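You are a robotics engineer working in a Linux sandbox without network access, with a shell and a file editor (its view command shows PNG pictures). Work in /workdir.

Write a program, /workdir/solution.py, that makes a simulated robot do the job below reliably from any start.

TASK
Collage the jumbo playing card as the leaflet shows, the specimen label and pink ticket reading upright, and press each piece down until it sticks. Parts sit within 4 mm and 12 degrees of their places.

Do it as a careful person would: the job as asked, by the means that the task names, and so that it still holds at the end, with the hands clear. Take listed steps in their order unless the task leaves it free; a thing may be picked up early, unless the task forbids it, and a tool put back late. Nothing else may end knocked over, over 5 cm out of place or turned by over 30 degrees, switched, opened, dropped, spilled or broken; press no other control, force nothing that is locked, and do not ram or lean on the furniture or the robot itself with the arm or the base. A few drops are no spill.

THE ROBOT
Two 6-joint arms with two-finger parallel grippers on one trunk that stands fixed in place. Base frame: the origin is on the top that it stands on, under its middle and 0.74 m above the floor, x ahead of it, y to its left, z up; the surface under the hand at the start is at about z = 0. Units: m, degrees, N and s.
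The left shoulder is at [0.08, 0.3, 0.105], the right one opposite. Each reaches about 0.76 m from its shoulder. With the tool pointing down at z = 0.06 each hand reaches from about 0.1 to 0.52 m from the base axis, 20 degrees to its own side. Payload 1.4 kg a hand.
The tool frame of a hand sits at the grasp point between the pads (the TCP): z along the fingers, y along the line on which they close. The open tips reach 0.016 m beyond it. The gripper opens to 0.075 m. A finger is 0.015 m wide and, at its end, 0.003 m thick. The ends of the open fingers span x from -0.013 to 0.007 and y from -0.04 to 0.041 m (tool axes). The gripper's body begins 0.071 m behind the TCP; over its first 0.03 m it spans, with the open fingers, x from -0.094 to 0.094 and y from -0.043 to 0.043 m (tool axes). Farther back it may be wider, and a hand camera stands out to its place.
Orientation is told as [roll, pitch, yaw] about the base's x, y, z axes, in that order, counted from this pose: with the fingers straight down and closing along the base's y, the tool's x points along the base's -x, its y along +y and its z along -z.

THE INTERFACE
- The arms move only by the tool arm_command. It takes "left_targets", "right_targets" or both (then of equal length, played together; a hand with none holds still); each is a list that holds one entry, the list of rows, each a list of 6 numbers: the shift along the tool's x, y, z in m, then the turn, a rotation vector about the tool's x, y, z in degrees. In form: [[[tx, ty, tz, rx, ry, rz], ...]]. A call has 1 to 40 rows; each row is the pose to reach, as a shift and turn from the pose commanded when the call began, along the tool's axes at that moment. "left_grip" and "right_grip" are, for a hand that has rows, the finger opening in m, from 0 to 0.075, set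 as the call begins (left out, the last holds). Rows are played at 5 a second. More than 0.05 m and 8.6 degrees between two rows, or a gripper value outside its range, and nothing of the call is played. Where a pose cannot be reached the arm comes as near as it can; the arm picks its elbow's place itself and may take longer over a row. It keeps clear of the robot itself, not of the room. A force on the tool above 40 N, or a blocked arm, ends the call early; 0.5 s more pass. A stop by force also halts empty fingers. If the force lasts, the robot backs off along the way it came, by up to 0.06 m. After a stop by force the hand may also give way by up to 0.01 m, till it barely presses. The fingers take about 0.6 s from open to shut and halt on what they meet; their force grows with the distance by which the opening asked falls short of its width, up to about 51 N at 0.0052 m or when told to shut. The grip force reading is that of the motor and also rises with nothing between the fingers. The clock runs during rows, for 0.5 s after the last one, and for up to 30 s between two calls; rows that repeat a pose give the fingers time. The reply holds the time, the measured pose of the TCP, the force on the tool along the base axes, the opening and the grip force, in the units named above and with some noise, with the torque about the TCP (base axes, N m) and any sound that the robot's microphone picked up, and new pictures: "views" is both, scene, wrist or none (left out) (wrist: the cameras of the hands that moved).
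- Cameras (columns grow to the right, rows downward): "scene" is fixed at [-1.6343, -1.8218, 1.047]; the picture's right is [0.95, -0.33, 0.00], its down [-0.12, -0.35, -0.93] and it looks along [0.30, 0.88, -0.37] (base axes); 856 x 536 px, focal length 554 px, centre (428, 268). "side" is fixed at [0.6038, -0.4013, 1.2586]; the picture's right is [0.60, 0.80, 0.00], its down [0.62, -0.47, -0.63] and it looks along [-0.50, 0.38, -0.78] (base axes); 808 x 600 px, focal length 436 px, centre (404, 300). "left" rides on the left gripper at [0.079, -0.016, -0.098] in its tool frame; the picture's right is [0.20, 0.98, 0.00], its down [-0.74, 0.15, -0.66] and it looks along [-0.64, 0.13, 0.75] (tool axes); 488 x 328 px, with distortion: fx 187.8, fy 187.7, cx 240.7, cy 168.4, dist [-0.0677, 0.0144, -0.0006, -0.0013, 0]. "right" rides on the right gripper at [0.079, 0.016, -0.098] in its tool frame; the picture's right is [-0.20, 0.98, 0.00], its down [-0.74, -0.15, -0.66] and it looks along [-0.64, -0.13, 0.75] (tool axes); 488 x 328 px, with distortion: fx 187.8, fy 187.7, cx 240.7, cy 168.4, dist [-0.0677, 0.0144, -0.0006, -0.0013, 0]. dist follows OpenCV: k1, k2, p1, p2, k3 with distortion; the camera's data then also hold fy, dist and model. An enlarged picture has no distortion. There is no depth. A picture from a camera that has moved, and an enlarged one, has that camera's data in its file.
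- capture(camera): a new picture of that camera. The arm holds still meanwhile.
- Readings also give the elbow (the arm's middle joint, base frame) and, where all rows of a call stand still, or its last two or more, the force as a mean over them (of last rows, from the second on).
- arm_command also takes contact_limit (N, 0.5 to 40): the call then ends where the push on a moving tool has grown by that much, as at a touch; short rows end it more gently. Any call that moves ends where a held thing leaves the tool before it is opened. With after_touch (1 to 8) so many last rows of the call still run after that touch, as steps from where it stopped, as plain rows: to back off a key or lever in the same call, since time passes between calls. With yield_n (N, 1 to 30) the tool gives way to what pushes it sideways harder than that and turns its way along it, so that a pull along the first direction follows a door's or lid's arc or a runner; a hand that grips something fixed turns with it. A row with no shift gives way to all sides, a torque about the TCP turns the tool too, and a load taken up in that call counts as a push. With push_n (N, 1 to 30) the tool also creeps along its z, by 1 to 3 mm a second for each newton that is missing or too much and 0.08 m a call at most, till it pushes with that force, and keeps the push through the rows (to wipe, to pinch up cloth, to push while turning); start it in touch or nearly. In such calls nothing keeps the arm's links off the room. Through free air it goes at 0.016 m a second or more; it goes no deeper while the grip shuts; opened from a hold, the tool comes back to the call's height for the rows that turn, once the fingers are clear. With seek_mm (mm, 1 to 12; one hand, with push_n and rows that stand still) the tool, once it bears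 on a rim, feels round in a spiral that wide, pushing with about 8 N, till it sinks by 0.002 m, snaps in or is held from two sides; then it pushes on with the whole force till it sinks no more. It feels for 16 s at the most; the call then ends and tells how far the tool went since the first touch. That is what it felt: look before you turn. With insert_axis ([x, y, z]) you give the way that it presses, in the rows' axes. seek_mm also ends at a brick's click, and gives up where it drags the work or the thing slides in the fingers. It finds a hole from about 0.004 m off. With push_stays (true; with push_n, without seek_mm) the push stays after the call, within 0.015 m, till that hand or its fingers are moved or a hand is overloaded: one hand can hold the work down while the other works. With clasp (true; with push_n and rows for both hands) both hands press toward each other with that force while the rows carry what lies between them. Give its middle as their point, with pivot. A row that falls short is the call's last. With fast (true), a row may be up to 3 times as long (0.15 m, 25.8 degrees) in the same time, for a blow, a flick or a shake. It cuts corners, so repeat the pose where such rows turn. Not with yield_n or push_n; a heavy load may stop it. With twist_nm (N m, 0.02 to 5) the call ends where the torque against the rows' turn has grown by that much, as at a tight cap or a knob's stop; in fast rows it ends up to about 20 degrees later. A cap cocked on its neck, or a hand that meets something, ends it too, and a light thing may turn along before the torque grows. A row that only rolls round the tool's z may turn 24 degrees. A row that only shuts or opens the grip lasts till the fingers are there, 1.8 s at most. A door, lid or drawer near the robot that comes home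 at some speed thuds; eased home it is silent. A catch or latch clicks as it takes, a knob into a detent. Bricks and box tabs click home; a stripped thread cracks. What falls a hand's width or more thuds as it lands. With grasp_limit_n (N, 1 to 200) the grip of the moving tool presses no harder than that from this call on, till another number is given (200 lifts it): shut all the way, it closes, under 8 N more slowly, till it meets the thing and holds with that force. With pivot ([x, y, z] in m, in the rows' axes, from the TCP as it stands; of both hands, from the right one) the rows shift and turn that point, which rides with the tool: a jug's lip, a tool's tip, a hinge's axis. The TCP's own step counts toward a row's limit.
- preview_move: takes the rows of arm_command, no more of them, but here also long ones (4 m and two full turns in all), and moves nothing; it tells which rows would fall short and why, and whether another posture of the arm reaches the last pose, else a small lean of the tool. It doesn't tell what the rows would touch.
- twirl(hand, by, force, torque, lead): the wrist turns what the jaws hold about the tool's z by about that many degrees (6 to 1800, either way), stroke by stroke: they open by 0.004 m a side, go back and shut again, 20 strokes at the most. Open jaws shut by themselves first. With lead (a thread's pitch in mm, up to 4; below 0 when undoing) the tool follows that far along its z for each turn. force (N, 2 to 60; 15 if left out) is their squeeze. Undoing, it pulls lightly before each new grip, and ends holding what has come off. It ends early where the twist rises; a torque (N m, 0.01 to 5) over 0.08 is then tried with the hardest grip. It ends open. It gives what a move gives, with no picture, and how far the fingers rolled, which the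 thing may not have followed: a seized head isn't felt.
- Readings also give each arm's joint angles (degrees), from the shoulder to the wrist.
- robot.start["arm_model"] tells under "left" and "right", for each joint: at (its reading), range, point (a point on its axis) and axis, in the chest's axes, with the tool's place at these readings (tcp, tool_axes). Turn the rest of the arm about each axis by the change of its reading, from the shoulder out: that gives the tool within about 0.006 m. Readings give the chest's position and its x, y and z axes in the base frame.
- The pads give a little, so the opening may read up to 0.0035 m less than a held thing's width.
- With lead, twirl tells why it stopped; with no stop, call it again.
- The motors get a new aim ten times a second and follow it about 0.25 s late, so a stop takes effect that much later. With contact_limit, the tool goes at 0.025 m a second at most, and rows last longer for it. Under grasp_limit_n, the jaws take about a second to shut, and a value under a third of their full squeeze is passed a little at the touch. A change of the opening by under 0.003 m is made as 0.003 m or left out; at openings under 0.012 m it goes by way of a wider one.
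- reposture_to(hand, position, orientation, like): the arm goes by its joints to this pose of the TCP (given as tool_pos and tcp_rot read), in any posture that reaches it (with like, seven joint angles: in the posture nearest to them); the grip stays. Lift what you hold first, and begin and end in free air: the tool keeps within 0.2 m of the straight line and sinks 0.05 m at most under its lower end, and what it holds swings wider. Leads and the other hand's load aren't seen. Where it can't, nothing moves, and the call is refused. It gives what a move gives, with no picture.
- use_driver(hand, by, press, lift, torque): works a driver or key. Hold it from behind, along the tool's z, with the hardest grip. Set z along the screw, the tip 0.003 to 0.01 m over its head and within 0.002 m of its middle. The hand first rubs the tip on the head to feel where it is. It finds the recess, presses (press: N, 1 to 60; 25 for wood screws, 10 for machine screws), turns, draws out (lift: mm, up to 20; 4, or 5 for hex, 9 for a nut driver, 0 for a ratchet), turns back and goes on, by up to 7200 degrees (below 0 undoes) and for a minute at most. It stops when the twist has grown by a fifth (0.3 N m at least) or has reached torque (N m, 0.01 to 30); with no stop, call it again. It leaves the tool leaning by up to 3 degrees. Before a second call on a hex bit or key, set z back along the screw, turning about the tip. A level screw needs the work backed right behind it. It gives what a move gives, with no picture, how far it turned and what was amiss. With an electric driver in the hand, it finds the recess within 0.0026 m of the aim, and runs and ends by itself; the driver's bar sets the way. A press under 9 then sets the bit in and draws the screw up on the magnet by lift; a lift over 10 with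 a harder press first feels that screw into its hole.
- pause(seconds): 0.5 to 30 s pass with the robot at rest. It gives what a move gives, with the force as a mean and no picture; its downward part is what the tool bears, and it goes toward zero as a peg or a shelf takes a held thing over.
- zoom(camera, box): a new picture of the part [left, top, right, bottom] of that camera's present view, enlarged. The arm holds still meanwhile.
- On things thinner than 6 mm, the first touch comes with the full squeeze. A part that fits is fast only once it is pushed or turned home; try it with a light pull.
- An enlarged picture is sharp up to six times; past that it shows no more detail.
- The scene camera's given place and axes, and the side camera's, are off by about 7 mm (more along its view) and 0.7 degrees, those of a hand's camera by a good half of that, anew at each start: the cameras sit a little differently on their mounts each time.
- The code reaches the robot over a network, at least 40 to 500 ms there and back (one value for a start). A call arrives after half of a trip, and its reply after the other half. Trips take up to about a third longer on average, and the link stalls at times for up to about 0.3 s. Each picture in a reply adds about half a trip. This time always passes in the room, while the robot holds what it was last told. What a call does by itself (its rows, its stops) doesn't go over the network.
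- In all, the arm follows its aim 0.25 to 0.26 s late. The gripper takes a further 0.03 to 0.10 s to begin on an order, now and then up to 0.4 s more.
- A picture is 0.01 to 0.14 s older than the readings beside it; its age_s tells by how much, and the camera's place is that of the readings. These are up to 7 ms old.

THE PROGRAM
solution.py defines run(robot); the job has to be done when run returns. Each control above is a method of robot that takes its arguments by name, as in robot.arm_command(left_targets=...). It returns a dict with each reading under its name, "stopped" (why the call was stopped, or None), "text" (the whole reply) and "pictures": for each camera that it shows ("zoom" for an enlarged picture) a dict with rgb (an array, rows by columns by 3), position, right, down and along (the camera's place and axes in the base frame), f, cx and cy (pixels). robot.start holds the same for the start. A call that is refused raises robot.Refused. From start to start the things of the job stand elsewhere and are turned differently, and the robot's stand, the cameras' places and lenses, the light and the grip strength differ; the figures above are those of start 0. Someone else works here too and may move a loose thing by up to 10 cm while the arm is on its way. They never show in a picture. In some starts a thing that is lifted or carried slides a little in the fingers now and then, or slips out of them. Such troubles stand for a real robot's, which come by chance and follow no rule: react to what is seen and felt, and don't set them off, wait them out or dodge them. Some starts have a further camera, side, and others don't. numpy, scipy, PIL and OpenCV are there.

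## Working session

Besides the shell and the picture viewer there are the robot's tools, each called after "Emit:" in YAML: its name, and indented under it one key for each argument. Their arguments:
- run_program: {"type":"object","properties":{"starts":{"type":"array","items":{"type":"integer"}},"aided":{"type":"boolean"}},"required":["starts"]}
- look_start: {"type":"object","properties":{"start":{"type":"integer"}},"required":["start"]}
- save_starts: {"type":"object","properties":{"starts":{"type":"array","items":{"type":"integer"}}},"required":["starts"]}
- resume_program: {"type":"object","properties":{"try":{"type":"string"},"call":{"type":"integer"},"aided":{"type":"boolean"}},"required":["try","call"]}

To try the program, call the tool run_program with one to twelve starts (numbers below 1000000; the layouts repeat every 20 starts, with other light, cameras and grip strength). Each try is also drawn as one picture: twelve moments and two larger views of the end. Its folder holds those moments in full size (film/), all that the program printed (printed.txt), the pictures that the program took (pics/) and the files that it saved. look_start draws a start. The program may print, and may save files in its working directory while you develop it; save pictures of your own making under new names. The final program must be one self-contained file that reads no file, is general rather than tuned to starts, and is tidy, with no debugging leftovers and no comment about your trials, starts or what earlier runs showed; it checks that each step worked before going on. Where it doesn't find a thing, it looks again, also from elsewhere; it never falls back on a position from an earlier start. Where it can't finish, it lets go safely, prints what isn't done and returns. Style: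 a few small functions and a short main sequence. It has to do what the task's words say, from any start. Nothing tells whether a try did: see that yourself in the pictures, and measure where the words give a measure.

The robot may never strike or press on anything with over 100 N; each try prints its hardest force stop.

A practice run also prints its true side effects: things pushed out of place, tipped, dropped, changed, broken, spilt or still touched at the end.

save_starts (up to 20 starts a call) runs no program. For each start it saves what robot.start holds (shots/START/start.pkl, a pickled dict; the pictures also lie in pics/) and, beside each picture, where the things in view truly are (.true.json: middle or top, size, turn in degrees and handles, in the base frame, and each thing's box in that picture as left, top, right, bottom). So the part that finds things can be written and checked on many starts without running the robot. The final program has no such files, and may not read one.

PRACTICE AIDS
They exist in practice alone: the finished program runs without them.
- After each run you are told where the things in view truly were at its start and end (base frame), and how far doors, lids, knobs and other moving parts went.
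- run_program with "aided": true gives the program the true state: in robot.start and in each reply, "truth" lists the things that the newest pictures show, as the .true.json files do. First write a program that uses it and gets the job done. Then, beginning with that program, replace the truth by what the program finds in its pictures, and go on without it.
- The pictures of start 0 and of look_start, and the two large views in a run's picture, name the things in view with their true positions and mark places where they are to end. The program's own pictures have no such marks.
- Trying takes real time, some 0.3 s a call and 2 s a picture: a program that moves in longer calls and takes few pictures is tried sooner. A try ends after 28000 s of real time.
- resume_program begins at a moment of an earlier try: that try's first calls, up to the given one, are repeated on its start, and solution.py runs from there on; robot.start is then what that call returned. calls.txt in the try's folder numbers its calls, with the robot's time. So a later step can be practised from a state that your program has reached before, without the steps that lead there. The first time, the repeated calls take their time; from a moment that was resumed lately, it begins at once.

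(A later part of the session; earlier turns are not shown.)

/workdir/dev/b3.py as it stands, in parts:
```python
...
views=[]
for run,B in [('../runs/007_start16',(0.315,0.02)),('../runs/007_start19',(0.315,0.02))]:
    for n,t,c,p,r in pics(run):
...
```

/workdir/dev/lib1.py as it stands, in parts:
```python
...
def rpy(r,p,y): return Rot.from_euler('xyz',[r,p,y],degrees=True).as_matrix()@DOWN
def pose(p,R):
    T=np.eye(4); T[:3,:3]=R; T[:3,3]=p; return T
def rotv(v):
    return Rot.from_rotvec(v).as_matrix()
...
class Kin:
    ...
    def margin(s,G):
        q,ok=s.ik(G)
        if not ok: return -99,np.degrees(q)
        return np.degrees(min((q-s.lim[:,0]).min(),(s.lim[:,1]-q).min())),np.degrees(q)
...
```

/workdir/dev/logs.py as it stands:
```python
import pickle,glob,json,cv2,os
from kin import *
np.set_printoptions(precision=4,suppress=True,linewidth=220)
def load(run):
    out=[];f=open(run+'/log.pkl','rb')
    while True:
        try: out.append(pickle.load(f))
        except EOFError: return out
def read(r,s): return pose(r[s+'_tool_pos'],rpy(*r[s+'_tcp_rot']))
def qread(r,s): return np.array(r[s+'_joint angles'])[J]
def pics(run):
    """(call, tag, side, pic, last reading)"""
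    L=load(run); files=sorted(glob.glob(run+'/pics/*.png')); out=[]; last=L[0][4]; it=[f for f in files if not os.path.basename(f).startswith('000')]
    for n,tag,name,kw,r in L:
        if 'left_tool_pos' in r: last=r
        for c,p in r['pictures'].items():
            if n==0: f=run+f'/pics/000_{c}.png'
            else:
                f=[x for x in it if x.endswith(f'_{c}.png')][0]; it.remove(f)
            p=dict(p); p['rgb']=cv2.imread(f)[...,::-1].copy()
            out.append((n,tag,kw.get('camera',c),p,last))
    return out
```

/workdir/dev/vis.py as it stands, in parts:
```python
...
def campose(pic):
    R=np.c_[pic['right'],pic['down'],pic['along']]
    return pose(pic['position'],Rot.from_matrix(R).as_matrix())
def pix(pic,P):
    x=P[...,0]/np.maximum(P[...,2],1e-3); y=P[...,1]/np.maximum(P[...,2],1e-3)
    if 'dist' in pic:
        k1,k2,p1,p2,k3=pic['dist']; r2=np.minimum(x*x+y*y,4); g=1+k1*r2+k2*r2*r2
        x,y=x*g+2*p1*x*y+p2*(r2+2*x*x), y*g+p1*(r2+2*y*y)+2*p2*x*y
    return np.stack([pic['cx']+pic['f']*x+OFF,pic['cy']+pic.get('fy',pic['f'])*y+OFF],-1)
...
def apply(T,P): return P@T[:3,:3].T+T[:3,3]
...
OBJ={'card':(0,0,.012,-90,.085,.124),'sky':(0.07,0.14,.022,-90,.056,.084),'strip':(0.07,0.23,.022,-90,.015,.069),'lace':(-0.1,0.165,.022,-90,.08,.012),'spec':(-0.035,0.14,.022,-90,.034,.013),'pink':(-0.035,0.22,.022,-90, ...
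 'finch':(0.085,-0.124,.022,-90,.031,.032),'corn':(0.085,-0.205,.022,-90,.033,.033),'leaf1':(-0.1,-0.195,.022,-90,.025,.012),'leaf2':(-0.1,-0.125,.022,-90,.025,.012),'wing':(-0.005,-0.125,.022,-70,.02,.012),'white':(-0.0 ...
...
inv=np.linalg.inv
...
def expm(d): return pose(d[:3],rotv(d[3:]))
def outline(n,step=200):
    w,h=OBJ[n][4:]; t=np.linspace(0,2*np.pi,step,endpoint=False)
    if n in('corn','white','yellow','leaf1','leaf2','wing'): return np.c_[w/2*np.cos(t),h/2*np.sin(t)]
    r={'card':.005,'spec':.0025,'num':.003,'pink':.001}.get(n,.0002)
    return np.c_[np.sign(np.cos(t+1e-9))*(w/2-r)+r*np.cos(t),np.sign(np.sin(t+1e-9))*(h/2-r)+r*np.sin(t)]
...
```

View /tmp/a.png

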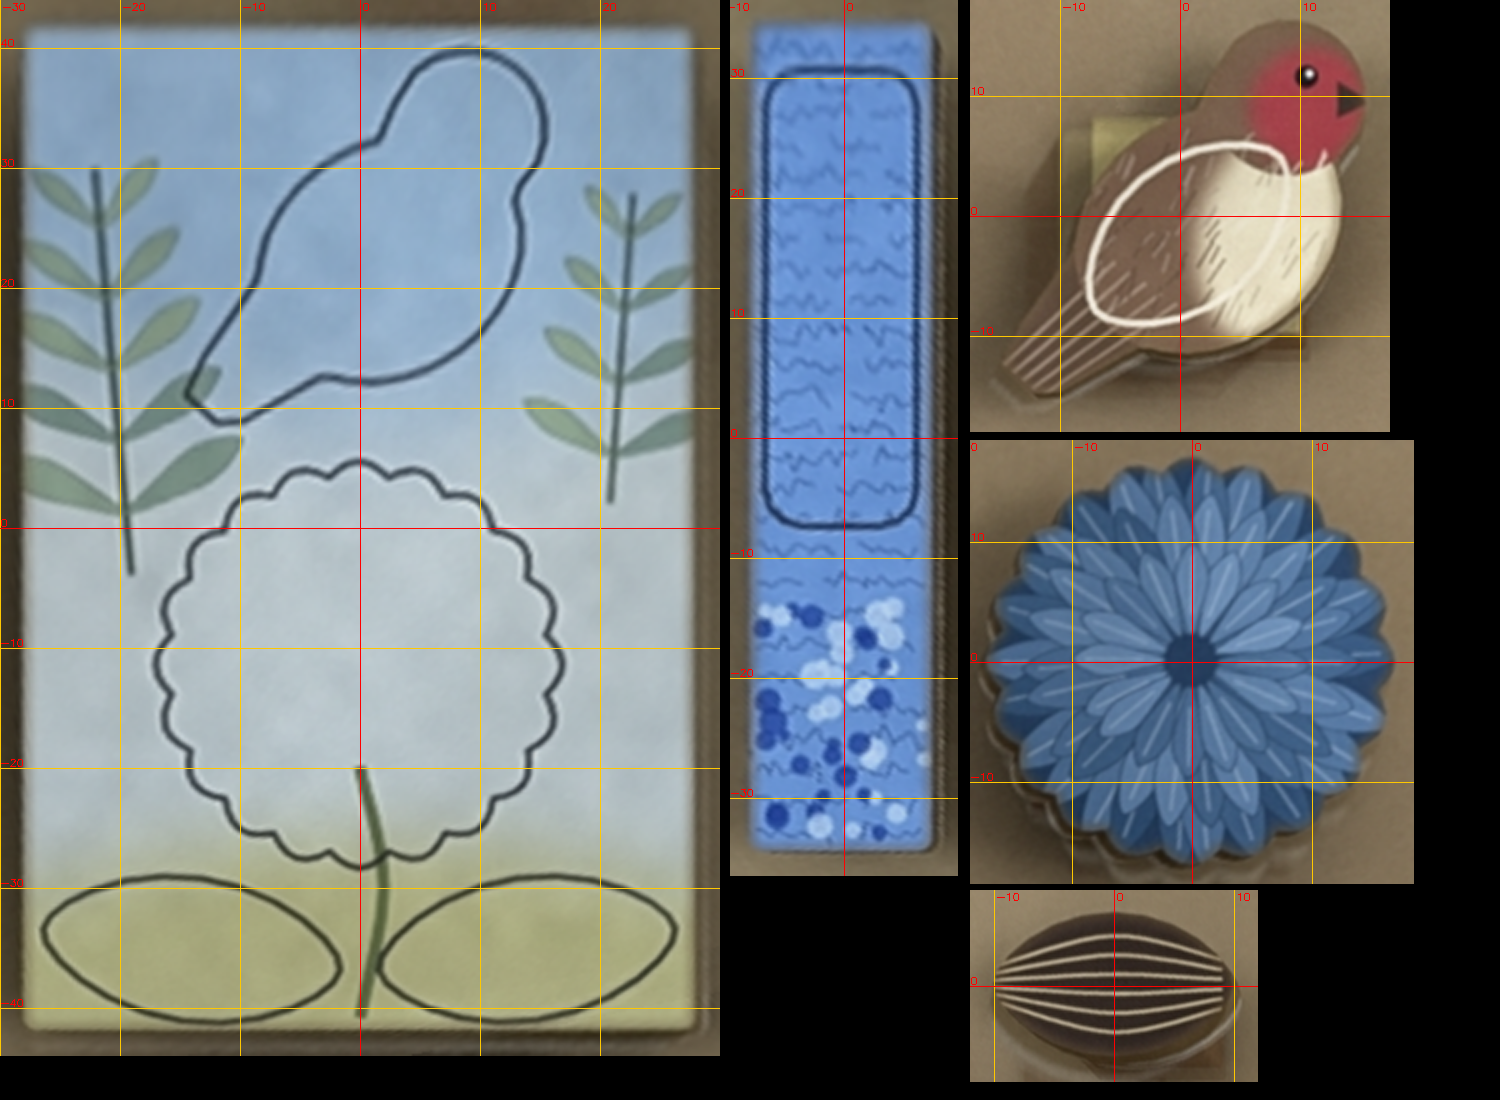

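View /tmp/b.png

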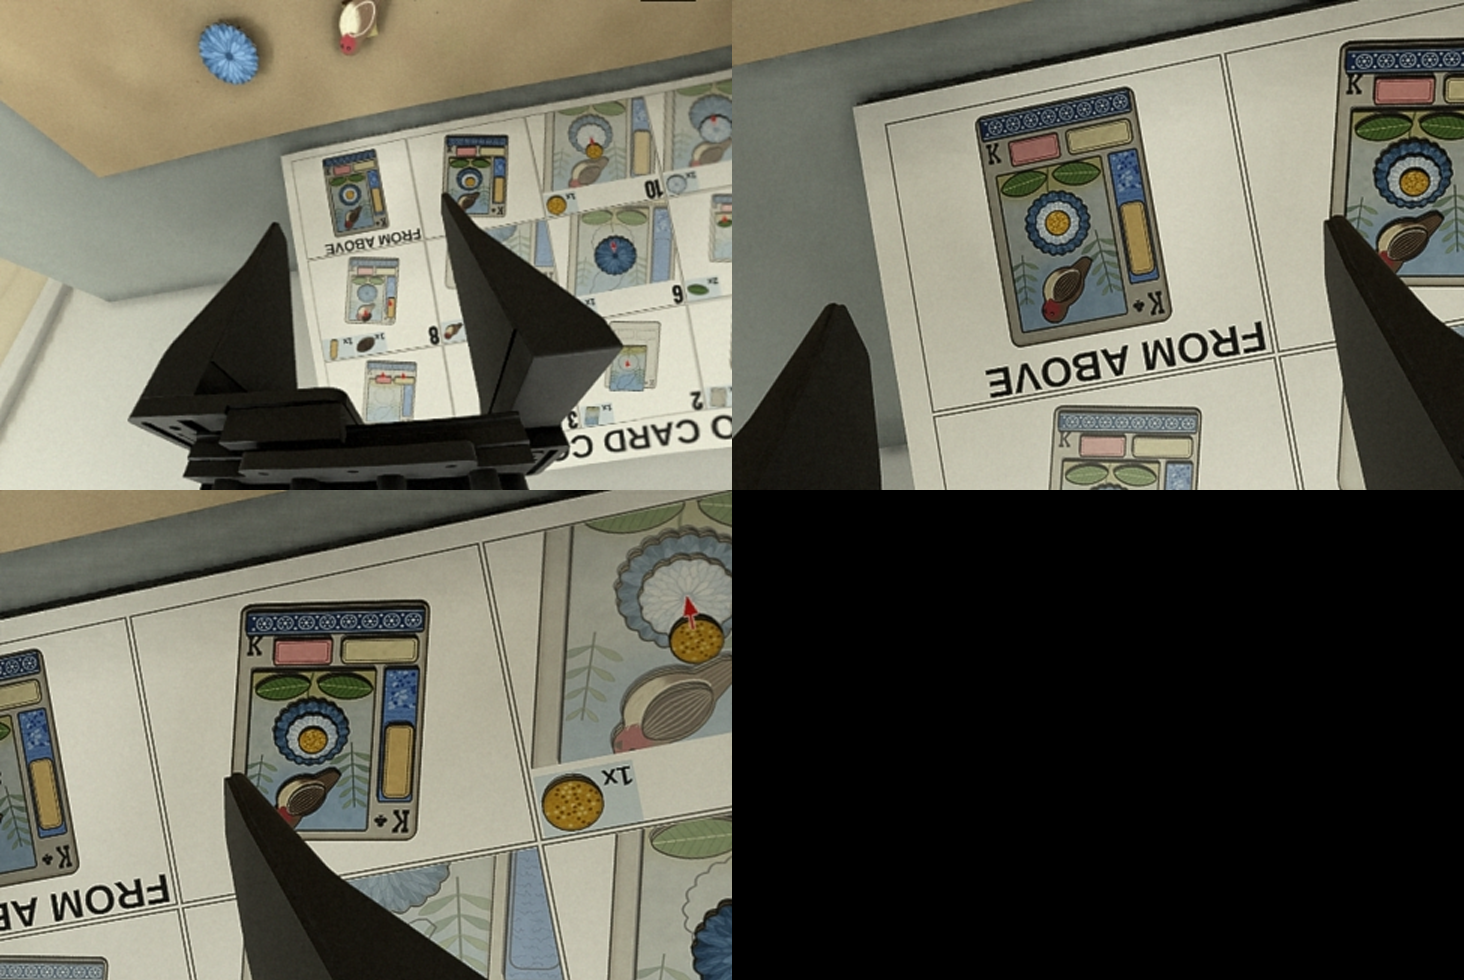

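```bash
cd /workdir/dev; cat > v3.py <<'E'
from vis import *
TP,FIN=pickle.load(open('tp6.pkl','rb'))
P=[p for p in pics('../runs/006_start11') if p[1]=='above']
im=P[1][3]['rgb'][...,::-1]
# sky corners (TL,TR,BR,BL in card frame) in the 1.5x picture
src=(np.array([[1131,316],[1023,337],[996,171],[1108,150]],float)-[732,0])/1.5
k=7
dst=np.array([[-20,55],[36,55],[36,-29],[-20,-29]],float)*[k,-k]+[50*k,70*k]
H=cv2.getPerspectiveTransform(src.astype('f'),dst.astype('f'))
A=cv2.warpPerspective(im,H,(100*k,140*k),flags=cv2.INTER_LANCZOS4)
A=np.clip(A*1.5,0,255).astype(np.uint8)
im=P[2][3]['rgb'][...,::-1]
B=np.zeros((980,760,3),np.uint8)
def up(n,k): return cv2.resize(np.clip(TP[n],0,255).astype(np.uint8)[...,::-1],None,fx=k,fy=k,interpolation=cv2.INTER_CUBIC)
y=0
for n in('leaf1','leaf2','white','yellow'):
    t=up(n,2); B[y:y+t.shape[0],:t.shape[1]]=t; y+=t.shape[0]+4
y=0
for n in('spec','pink','num'):
    t=up(n,1.5); B[y:y+t.shape[0],360:360+t.shape[1]]=t; y+=t.shape[0]+4
t=up('lace',0.78); B[y:y+t.shape[0],360:360+t.shape[1]]=t; y+=t.shape[0]+4
t=up('card',0.55); B[y:y+t.shape[0],360:360+t.shape[1]]=t
cv2.imwrite('/tmp/a.png',np.hstack([A,B]))
from scipy.optimize import minimize
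from scipy.ndimage import map_coordinates
def fitout(par,poly,x0,sign=1):
    g=TP[par].mean(2); g=cv2.GaussianBlur(g,(0,0),2.5)-cv2.GaussianBlur(g,(0,0),8); h,w=g.shape
    def f(x):
        p=poly*1e3*x[3]; c,s=np.cos(np.radians(x[2])),np.sin(np.radians(x[2])); p=p@np.array([[c,s],[-s,c]])+x[:2]
        return sign*map_coordinates(g,[(h-1)/2-p[:,1]*6,(w-1)/2+p[:,0]*6],order=1).mean()
    r=minimize(f,x0,method='Nelder-Mead',options=dict(initial_simplex=np.vstack([x0,x0+np.diag([.4,.4,2,.02])]))); print(par,np.round(r.x,2),round(r.fun,1))
def dens(P): 
    Q=np.vstack([P,P[:1]]); return np.vstack([np.linspace(a,b,10,endpoint=False) for a,b in zip(Q,Q[1:])])
fitout('sky',dens(FIN),np.array([0.3,24,0,1.]))
fitout('sky',outline('corn'),np.array([0,-11.3,0,1.]))
fitout('sky',outline('leaf1'),np.array([-14,-35,-8,1.]))
fitout('sky',outline('leaf1'),np.array([14,-35,8,1.]))
fitout('strip',dens(outline('num',40)),np.array([0,11.5,90,1.]))
fitout('finch',outline('wing'),np.array([0.7,-1.5,40,1.]),-1)
E
python v3.py
```

```text
sky [ 0.74 23.77  2.22  0.96] -20.8
sky [ -0.09 -11.41   1.45   1.  ] -24.3
sky [-14.01 -35.13  -7.92   0.96] -21.8
sky [ 13.88 -35.08   7.96   0.96] -20.8
strip [-0.24 11.67 89.84  1.  ] -18.7
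finch [ 0.72 -1.49 39.22  0.97] -29.6
```

View /tmp/a.png

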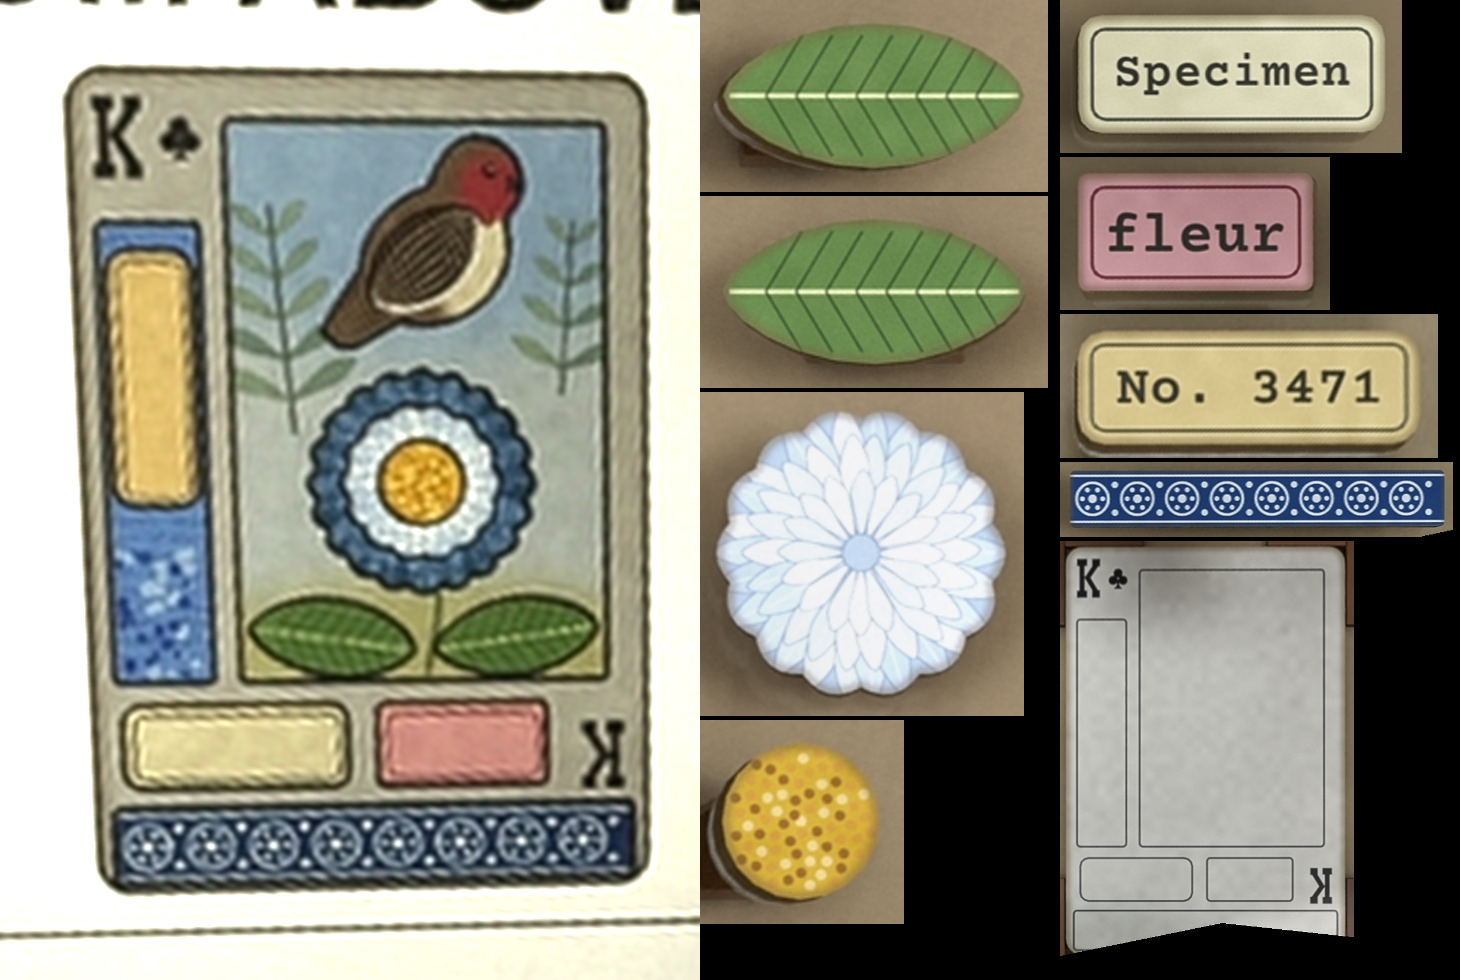

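```bash
cd /workdir/dev; cat > r1.py <<'E'
from vis import *
st=pickle.load(open('../shots/0/start.pkl','rb'))
K={s:Kin(st,s) for s in('left','right')}
PL={'sky':(8,13,0,1,[0]),'lace':(0,-54,0,1,[90]),'strip':(-31.5,5.5,0,1,[0]),'pink':(13.5,-39,0,1,[0,90]),'spec':(-21,-39,0,1,[0,90]),
'leaf1':(22,-22.1,8,2,[90]),'leaf2':(-6,-22.1,-8,2,[90]),'corn':(8,1.6,0,2,list(range(0,180,18))),'finch':(8.3,37,0,2,[132]),'wing':(9,35.5,40,3,[90]),'num':(-31.6,17.1,90,2,[90]),'white':(8,1.6,0,3,list(range(0,180,18))),'yellow':(8,1.6,0,4,list(range(0,180,18)))}
def tool(p,psi,lean): 
    R=rpy(0,0,psi)@rotv([0,np.radians(lean),0]); return pose(np.array(p)-R[:,2]*0.016,R)
for B in[(0.365,0.02),(0.315,0.12),(0.365,0.07),(0.365,-0.03),(0.315,-0.08),(0.315,0.07),(0.315,0.02)]:
    print(B)
    for n,(X,Y,th,lay,gs) in PL.items():
        x,y,z,yaw=OBJ[n][:4]; out=[]
        for lean in(0,8,16,24):
            best=(-99,)
            for s in K:
              for g in gs:
                for fl in(0,-180):
                  for l in {lean,-lean}:
                    p1=g+fl+yaw+90; p2=g+fl+th
                    if min(abs((p1+180)%360-180),abs((p2+180)%360-180))>125: continue
                    m=99
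                    for P,psi in(([B[0]+Y/1e3,B[1]-X/1e3,0.009+lay*.004+0.02],p2),([B[0]+x,B[1]+y,0.019+0.025],p1),([B[0]+x,B[1]+y,0.019],p1),([B[0]+Y/1e3,B[1]-X/1e3,0.009+lay*.004],p2)):
                        m=min(m,K[s].margin(tool(P,psi,l))[0])
                        if m<best[0]: break
                    if m>best[0]: best=(m,s[0],(g+fl+th+180)%360-180,l)
            out.append('%5.1f %s %4d %3d'%best if len(best)>1 else 'none')
            if best[0]>8: break
        print('  %-7s'%n,' | '.join(out))
print(np.degrees(K['left'].lim))
E
time python r1.py
```

```text
(0.365, 0.02)
  sky      11.4 l    0   0
  lace     20.7 l  -90   0
  strip    16.7 l    0   0
  pink     18.2 l    0   0
  spec     21.5 l  -90   0
  leaf1    15.3 r   98   0
  leaf2     8.9 r   82   0
  corn     16.5 r  -54   0
  finch    10.1 r  -48   0
  wing      9.9 r  -50   0
  num      14.8 l    0   0
  white    15.7 r  -54   0
  yellow   14.8 r  -54   0
(0.315, 0.12)
  sky      22.6 l    0   0
  lace     22.8 l  -90   0
  strip    22.5 l    0   0
  pink     27.6 l    0   0
  spec     27.6 l    0   0
  leaf1    12.4 l  -82   0
  leaf2    21.6 l  -98   0
  corn      8.5 r  -54   0
  finch    -2.9 r  -48   0 |  15.6 l  -48  -8
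  wing     14.4 l  -50   0
  num      25.9 l    0   0
  white    13.1 l   54   0
  yellow    6.5 r  -54   0 |  12.8 r  -54   8
(0.365, 0.07)
  sky      15.6 l    0   0
  lace     24.9 l  -90   0
  strip    17.1 l    0   0
  pink     22.9 l  -90   0
  spec     25.3 l  -90   0
  leaf1     5.7 r   98   0 |  17.3 r   98  -8
  leaf2    12.0 l  -98   0
  corn      9.7 r  -54   0
  finch    -2.3 r  -48   0 |  -0.6 r  -48   8 |  -1.8 r  -48  16 |  33.7 l  -48 -24
  wing     -1.7 r  -50   0 |  12.8 l  -50  -8
  num      18.9 l    0   0
  white     8.8 r  -54   0
  yellow    7.8 r  -54   0 |  11.5 r  -54   8
(0.365, -0.03)
  sky      -0.2 l    0   0 |  14.4 l    0  -8
  lace     14.1 l  -90   0
  strip    11.2 l    0   0
  pink     11.4 l    0   0
  spec     16.5 l    0   0
  leaf1    20.9 r   98   0
  leaf2    16.8 r   82   0
  corn     18.1 r  108   0
  finch    14.7 r  -48   0
  wing     16.2 r  130   0
  num       8.0 l    0   0 |  19.5 l    0  -8
  white    20.0 r  -54   0
  yellow   19.1 r  -54   0
(0.315, -0.08)
  sky      -2.0 l    0   0 |  11.6 l    0  -8
  lace     10.4 r   90   0
  strip    11.4 l    0   0
  pink      9.1 l    0   0
  spec     15.5 l    0   0
  leaf1    23.2 r   98   0
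  leaf2    25.1 r   82   0
  corn     24.7 r   90   0
  finch    22.3 r  -48   0
  wing     24.4 r  130   0
  num       8.5 l    0   0
  white    26.2 r  -54   0
  yellow   25.3 r  -54   0
(0.315, 0.07)
  sky      21.8 l    0   0
  lace     24.9 l  -90   0
  strip    22.8 l    0   0
  pink     26.3 l    0   0
  spec     27.6 l  -90   0
  leaf1    12.8 r   98   0
  leaf2    15.7 l  -98   0
  corn     14.9 r  -54   0
  finch    11.2 r  -48   0
  wing     10.5 r  -50   0
  num      23.9 l    0   0
  white    14.9 r  -54   0
  yellow   14.9 r  -54   0
(0.315, 0.02)
  sky      18.6 l    0   0
  lace     24.0 l  -90   0
  strip    22.5 l    0   0
  pink     22.8 l    0   0
  spec     25.3 l    0   0
  leaf1    19.8 r   98   0
  leaf2    15.2 r   82   0
  corn     20.0 r  -36   0
  finch    17.6 r  -48   0
  wing     17.2 r  -50   0
  num      20.8 l    0   0
  white    19.6 r  -54   0
  yellow   19.6 r  -54   0
[[-148.  173.]
 [ -88.  118.]
 [   2.  175.]
 [ -88.   88.]
 [   2.  178.]
 [-118.  118.]]
real	0m7.762s
user	0m7.938s
sys	0m0.020s
```

```bash
cd /workdir/dev; cat > v4.py <<'E'
from vis import *
P=[p for p in pics('../runs/007_start16') if p[1].startswith('fing')]
for p in P: print(p[0],p[1],p[2],p[3]['rgb'].shape,'dist' in p[3],round(p[3]['f'],1),round(p[3]['cx'],1),round(p[3]['cy'],1),p[4][p[2]+'_width'])
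ims=[cv2.resize(np.clip(255*(p[3]['rgb'][...,::-1]/255.)**0.6,0,255).astype(np.uint8),(488,327)) for p in P[:9]]
while len(ims)<9: ims.append(ims[0]*0)
cv2.imwrite('/tmp/a.png',np.vstack([np.hstack(ims[i:i+3]) for i in(0,3,6)]))
E
python v4.py
```

```text
27 fing left (328, 488, 3) True 187.8 240.7 168.4 0.0749
28 fing left (327, 488, 3) False 553.1 242.6 175.3 0.0749
30 fing left (327, 488, 3) False 553.1 242.6 175.3 0.04
32 fing left (328, 488, 3) True 187.8 240.7 168.4 0.0151
33 fing left (327, 488, 3) False 553.1 242.6 175.3 0.0151
35 fing left (327, 488, 3) False 553.1 242.6 175.3 0.0
64 fing right (328, 488, 3) True 187.8 240.7 168.4 0.0749
65 fing right (327, 488, 3) False 553.1 242.6 175.3 0.0749
67 fing right (327, 488, 3) False 553.1 242.6 175.3 0.04
69 fing right (328, 488, 3) True 187.8 240.7 168.4 0.0151
70 fing right (327, 488, 3) False 553.1 242.6 175.3 0.0151
72 fing right (327, 488, 3) False 553.1 242.6 175.3 0.0
```

View /tmp/a.png

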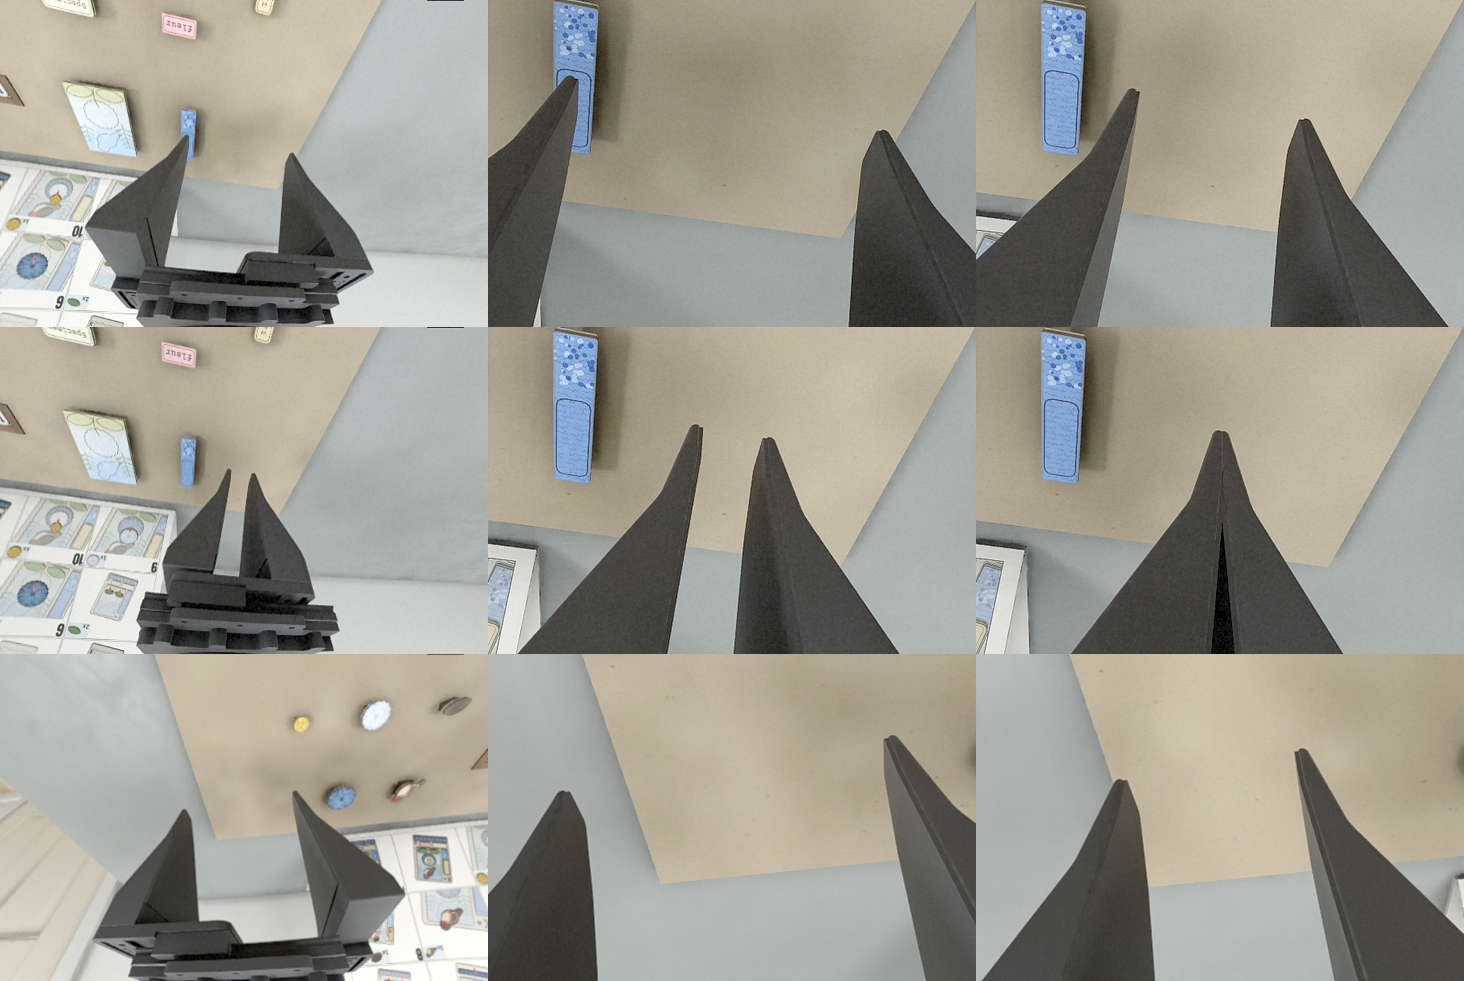

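```bash
cd /workdir/dev; cat > f1.py <<'E'
from vis import *
from scipy.optimize import least_squares
D=[];cams=[]
for run in('../runs/007_start16','../runs/007_start19'):
    for n,tag,side,p,r in pics(run):
        if not tag.startswith('fing') or 'dist' in p: continue
        X=inv(read(r,side))@campose(p)
        if (run,side) not in cams: cams.append((run,side)); print(side,X)
        g=cv2.GaussianBlur(p['rgb'].astype('f').max(2),(0,0),0.7); g=cv2.resize(g,None,fx=3,fy=3,interpolation=cv2.INTER_CUBIC)
        th,_=cv2.threshold(g.clip(0,255).astype(np.uint8),0,1,cv2.THRESH_OTSU); th=(g[g<th*0.7].mean()+g[g>th].mean())/2
        cs=cv2.findContours((g<th).astype(np.uint8),cv2.RETR_EXTERNAL,cv2.CHAIN_APPROX_NONE)[0]
        e=np.vstack([c[:,0] for c in cs if cv2.contourArea(c)>30000]).astype(float)
        e=(e+0.5)/3-0.5; e=e[(e[:,0]>2)&(e[:,0]<485)&(e[:,1]>2)&(e[:,1]<324)][::12]
        D.append((cams.index((run,side)),p,X,r[side+'_width'],e))
def hulls(m,p,X,w):
    m=m.reshape(-1,5)/1e3; out=[]
    for s in(1,-1):
        L=[np.array([[xa,s*w/2,.016-h],[xa,s*(w/2+ta),.016-h],[xb,s*w/2,.016-h],[xb,s*(w/2+tb),.016-h]]) for h,xa,ta,xb,tb in m]
        for a,b in zip(L,L[1:]):
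            uv=pix(p,apply(inv(X),np.vstack([a,b]))); out.append(uv[cv2.convexHull(uv.astype('f'),returnPoints=False)[:,0]])
    return out
def sd(H,e):
    out=[]
    for h in H:
        d=np.roll(h,-1,0)-h; n=np.c_[d[:,1],-d[:,0]]/np.linalg.norm(d,axis=1)[:,None]
        out.append(((e[:,None]-h)*n).sum(2).max(1))
    return np.min(out,0)
m0=np.array([[0,5,2.3,-6,2.3],[20,7,7,-13,6],[55,12,26,-45,20]],float).ravel()
sg=np.array([[.01,1,1,3,1],[5,3,3,5,3],[.01,5,8,30,8]],float).ravel()
def res(x):
    m=x[:15]; C=x[15:].reshape(-1,6)
    r=[sd(hulls(m,p,X@expm(np.r_[C[c,:3]/1e3,np.radians(C[c,3:])]),w),e) for c,p,X,w,e in D]
    return np.concatenate(r+[(m-m0)/sg,(C/[3,3,4,.3,.3,.3]).ravel()])
x=np.r_[m0,np.zeros(6*len(cams))]
for fs in(10,3,1):
    r=least_squares(res,x,loss='cauchy' if fs<5 else 'soft_l1',f_scale=fs,max_nfev=40); x=r.x; print(fs,np.median(abs(r.fun)),np.sqrt(np.mean(r.fun**2)))
print(x[:15].reshape(-1,5).round(2)); print(x[15:].reshape(-1,6).round(2))
ims=[]
for c,p,X,w,e in D[:9]:
    C=x[15:].reshape(-1,6); im=np.clip(255*(p['rgb'][...,::-1]/255.)**0.6,0,255).astype(np.uint8).copy()
    for h in hulls(x[:15],p,X@expm(np.r_[C[c,:3]/1e3,np.radians(C[c,3:])]),w): cv2.polylines(im,[np.round(h*16).astype(np.int32)],True,(0,0,255),1,cv2.LINE_AA,4)
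    ims.append(im)
cv2.imwrite('/tmp/a.png',np.vstack([np.hstack(ims[i:i+3]) for i in(0,3,6)]))
E
time python f1.py
```

```text
left [[ 0.2019 -0.7381 -0.6438  0.0785]
 [ 0.9794  0.1515  0.1335 -0.0161]
 [-0.001  -0.6574  0.7535 -0.0972]
 [ 0.      0.      0.      1.    ]]
right [[-0.2029 -0.7374 -0.6443  0.0791]
 [ 0.9792 -0.1539 -0.1322  0.0161]
 [-0.0016 -0.6577  0.7533 -0.0975]
 [ 0.      0.      0.      1.    ]]
left [[ 0.2031 -0.7369 -0.6447  0.0785]
 [ 0.9792  0.1527  0.1339 -0.0166]
 [-0.0002 -0.6585  0.7526 -0.097 ]
 [ 0.      0.      0.      1.    ]]
right [[-0.2024 -0.738  -0.6438  0.078 ]
 [ 0.9793 -0.153  -0.1325  0.0165]
 [-0.0007 -0.6573  0.7536 -0.0973]
 [ 0.      0.      0.      1.    ]]
10 4.609739816515171 15.898355999868173
3 2.902080173293296 20.472045631500272
1 2.9093062029362677 20.545685219731848
[[  1.05  18.85  41.35  -5.78   2.3 ]
 [  4.58   0.57   0.   -12.92   0.  ]
 [ 63.17   5.8   21.1  -48.42  24.96]]
[[ 4.42 -0.03 -1.44 -1.65 -2.02 -1.19]
 [ 1.34 -3.12  7.04 -1.31  0.24  0.08]
 [ 7.82  0.27 -2.83 -1.13 -2.45  0.48]
 [-2.61  1.71 -0.18 -1.87  0.07 -0.25]]
real	0m24.759s
user	0m34.783s
sys	0m0.100s
```

View /tmp/a.png

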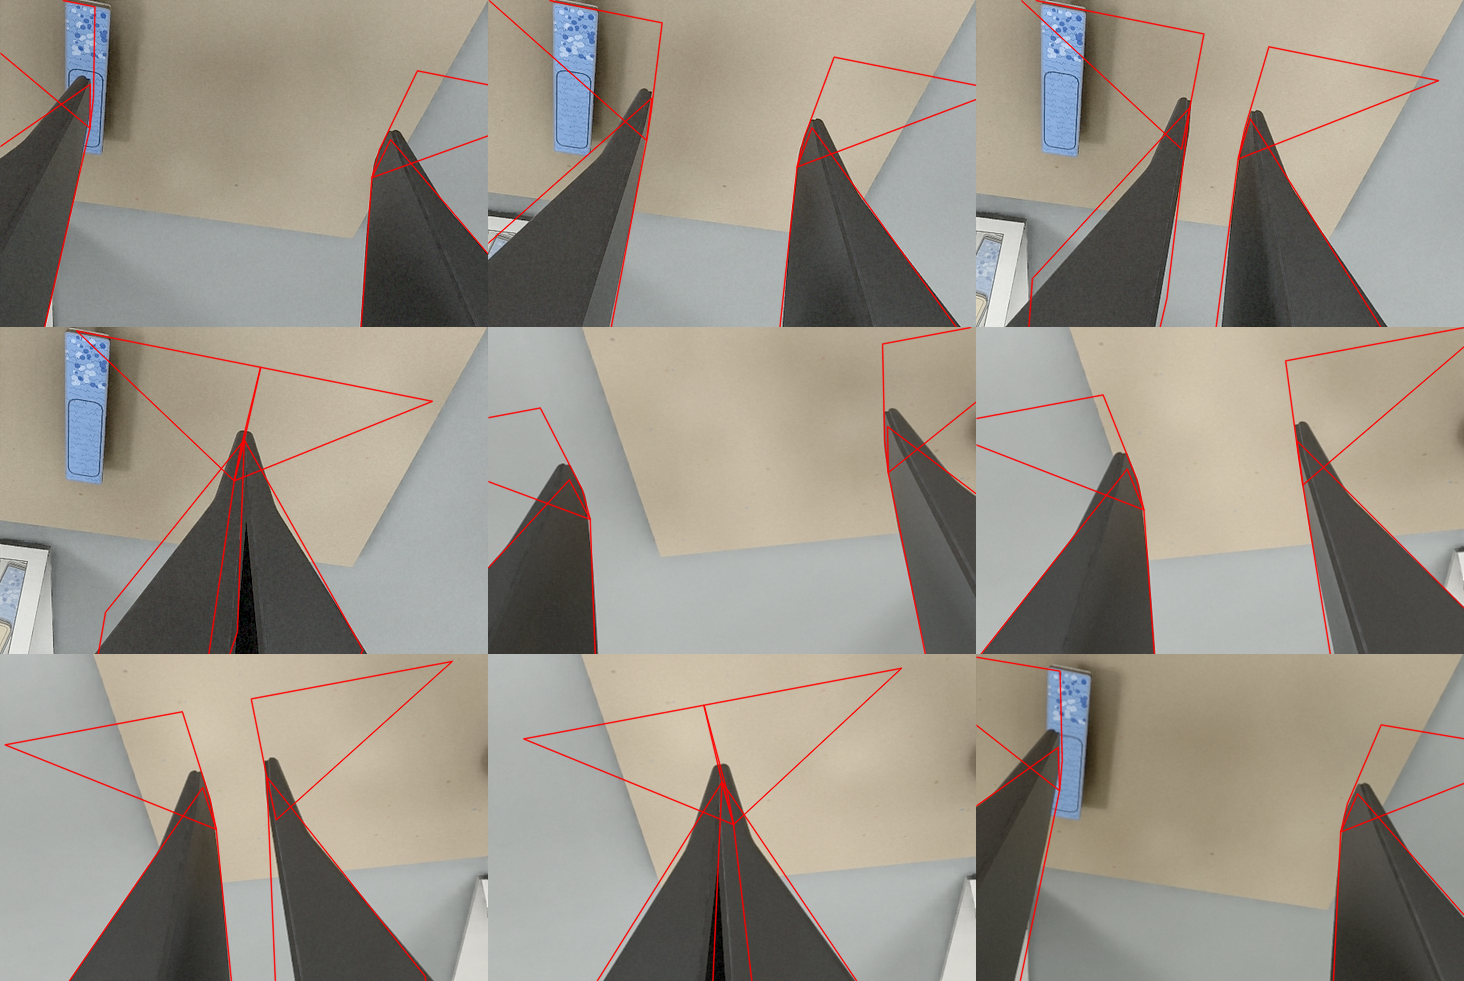

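```bash
cd /workdir/dev; python - <<'E'
s=open('f1.py').read()
a=s.index('m0=np'); b=s.index('ims=[]')
s=s[:a]+'''m0=np.array([[0,5,2.3,-6,2.3],[14,6,6,-13,4],[45,8,22,-30,18]],float).ravel()
sg=np.array([[.01,.3,.5,2,.5],[5,1.5,3,5,3],[.01,3,8,20,8]],float).ravel()
def res(x,fs,k):
    m=x[:15]; C=x[15:].reshape(-1,6)
    r=np.concatenate([sd(hulls(m,p,X@expm(np.r_[C[c,:3]/1e3,np.radians(C[c,3:])]),w),e) for c,p,X,w,e in D])
    r=np.sign(r)*np.sqrt(np.log1p((r/fs)**2))*0.5
    return np.r_[r,k*(m-m0)/sg,(C/[2,2,3,.25,.25,.25]).ravel()]
x=np.r_[m0,np.zeros(6*len(cams))]
for fs,k in((20,10),(8,3),(3,1),(1.5,1)):
    r=least_squares(res,x,args=(fs,k),max_nfev=30); x=r.x; print(fs,np.median(abs(r.fun))*2*fs)
print(x[:15].reshape(-1,5).round(2)); print(x[15:].reshape(-1,6).round(2))
'''+s[b:]
open('f1.py','w').write(s)
E
time python f1.py | tail -12
```

```text
 [ 0.      0.      0.      1.    ]]
20 7.842285529881012
8 3.464909927902079
3 1.8887156289915161
1.5 1.522171487465029
[[ -0.     5.12   2.68  -7.28   2.3 ]
 [ 27.53   6.21   6.66 -28.33   3.99]
 [ 45.     3.99  16.47 -34.23  36.3 ]]
[[ 0.34 -0.24 -0.31  0.07 -0.07 -0.11]
 [ 1.25 -2.75  7.07 -0.02  0.08 -0.21]
 [ 2.65 -0.41 -0.9  -0.05 -0.15  0.05]
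 [-2.06  3.13 -0.51 -0.11 -0.35 -0.39]]
real	0m21.186s
user	0m29.540s
sys	0m0.072s
```

View /tmp/a.png

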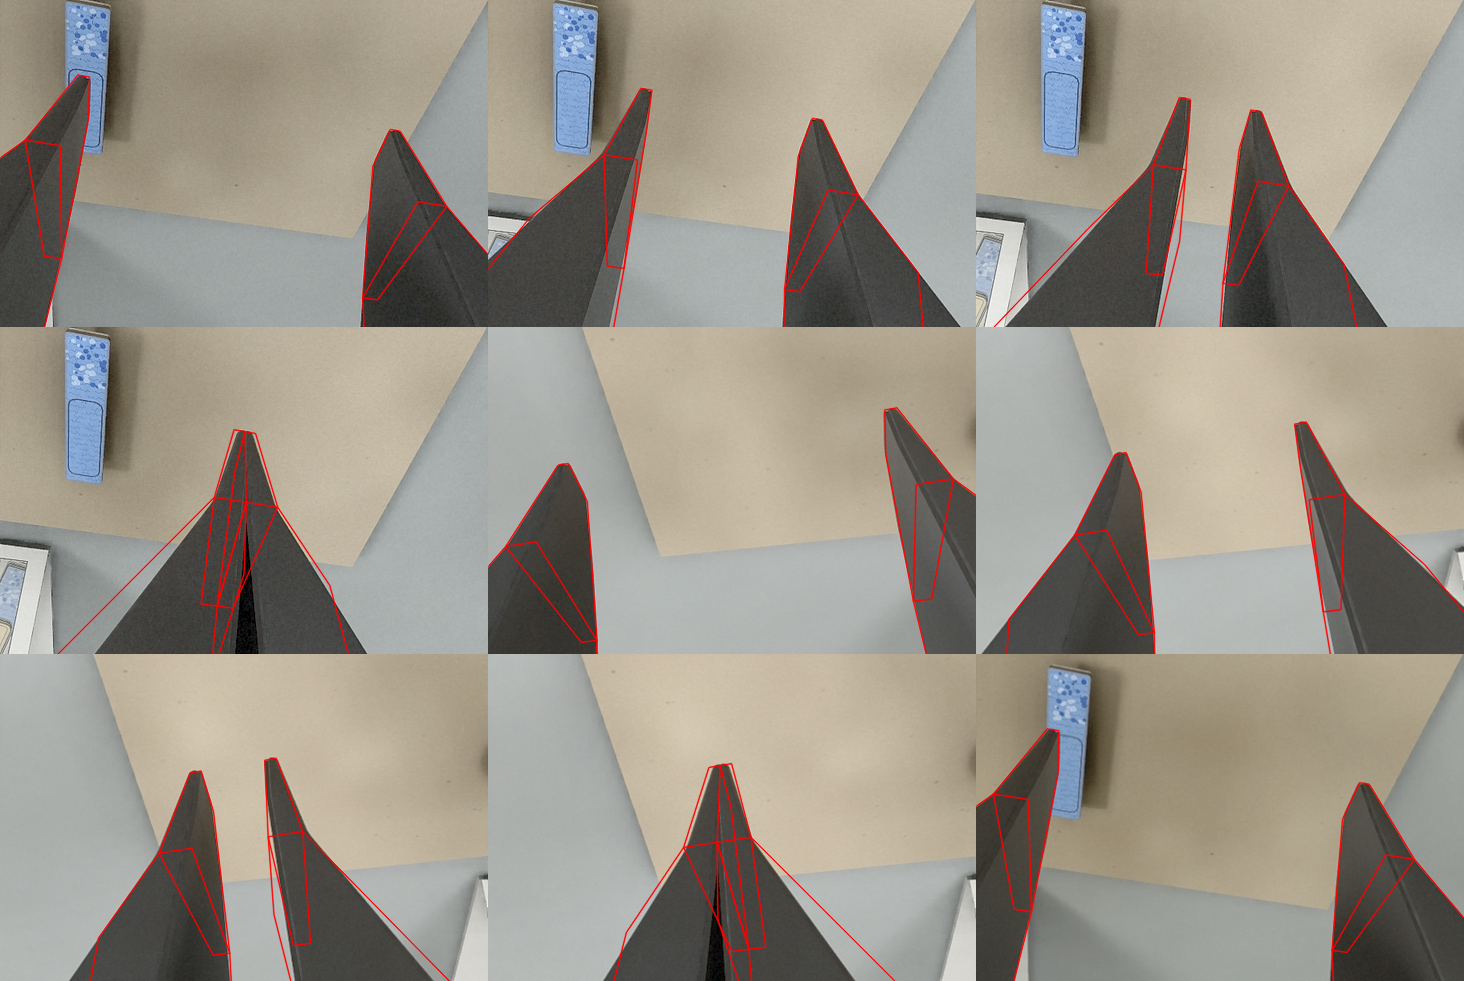

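```bash
cd /workdir/dev; python - <<'E'
s=open('f1.py').read()
s=s.replace("or 'dist' in p: continue","or 'dist' in p or r[side+'_width']<0.005: continue")
s=s.replace("m=m.reshape(-1,5)/1e3","m=m.reshape(-1,6)/1e3").replace("[[xa,s*w/2,.016-h],[xa,s*(w/2+ta),.016-h],[xb,s*w/2,.016-h],[xb,s*(w/2+tb),.016-h]]) for h,xa,ta,xb,tb in m]","[[xa,s*(w/2+yi),.016-h],[xa,s*(w/2+ta),.016-h],[xb,s*(w/2+yi),.016-h],[xb,s*(w/2+tb),.016-h]]) for h,xa,ta,xb,tb,yi in m]")
s=s.replace("[[0,5,2.3,-6,2.3],[14,6,6,-13,4],[45,8,22,-30,18]]","[[0,5.1,2.6,-7.3,2.3,0],[27.5,6.2,6.7,-28,4,0.5],[70,8,30,-60,25,2]]").replace("[[.01,.3,.5,2,.5],[5,1.5,3,5,3],[.01,3,8,20,8]]","[[.01,.3,.5,2,.5,.3],[5,1.5,3,5,3,1],[.01,3,8,10,8,3]]")
s=s.replace('[:15]','[:18]').replace('[15:]','[18:]').replace('reshape(-1,5)','reshape(-1,6)').replace('((20,10),(8,3),(3,1),(1.5,1))','((20,10),(8,3),(3,1),(1.5,1),(1,1))')
open('f1.py','w').write(s)
E
time python f1.py | tail -12
```

```text
20 3.194360700244042
8 1.207286110665409
3 0.5309669101072092
1.5 0.43403678760785236
1 0.41113185005774516
[[  0.     5.18   2.85  -6.99   2.3    0.12]
 [ 26.74   5.3    7.55 -30.03   4.     0.78]
 [ 70.     5.42  25.77 -64.29  26.25   3.52]]
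[[ 0.11 -0.08 -1.59  0.08  0.   -0.12]
 [ 1.15 -2.8   5.9  -0.1   0.14 -0.25]
 [ 2.87 -0.24 -2.12 -0.06 -0.24  0.03]
 [-2.21  3.52 -1.87 -0.04 -0.29 -0.5 ]]
real	0m15.151s
user	0m21.372s
sys	0m0.063s
```

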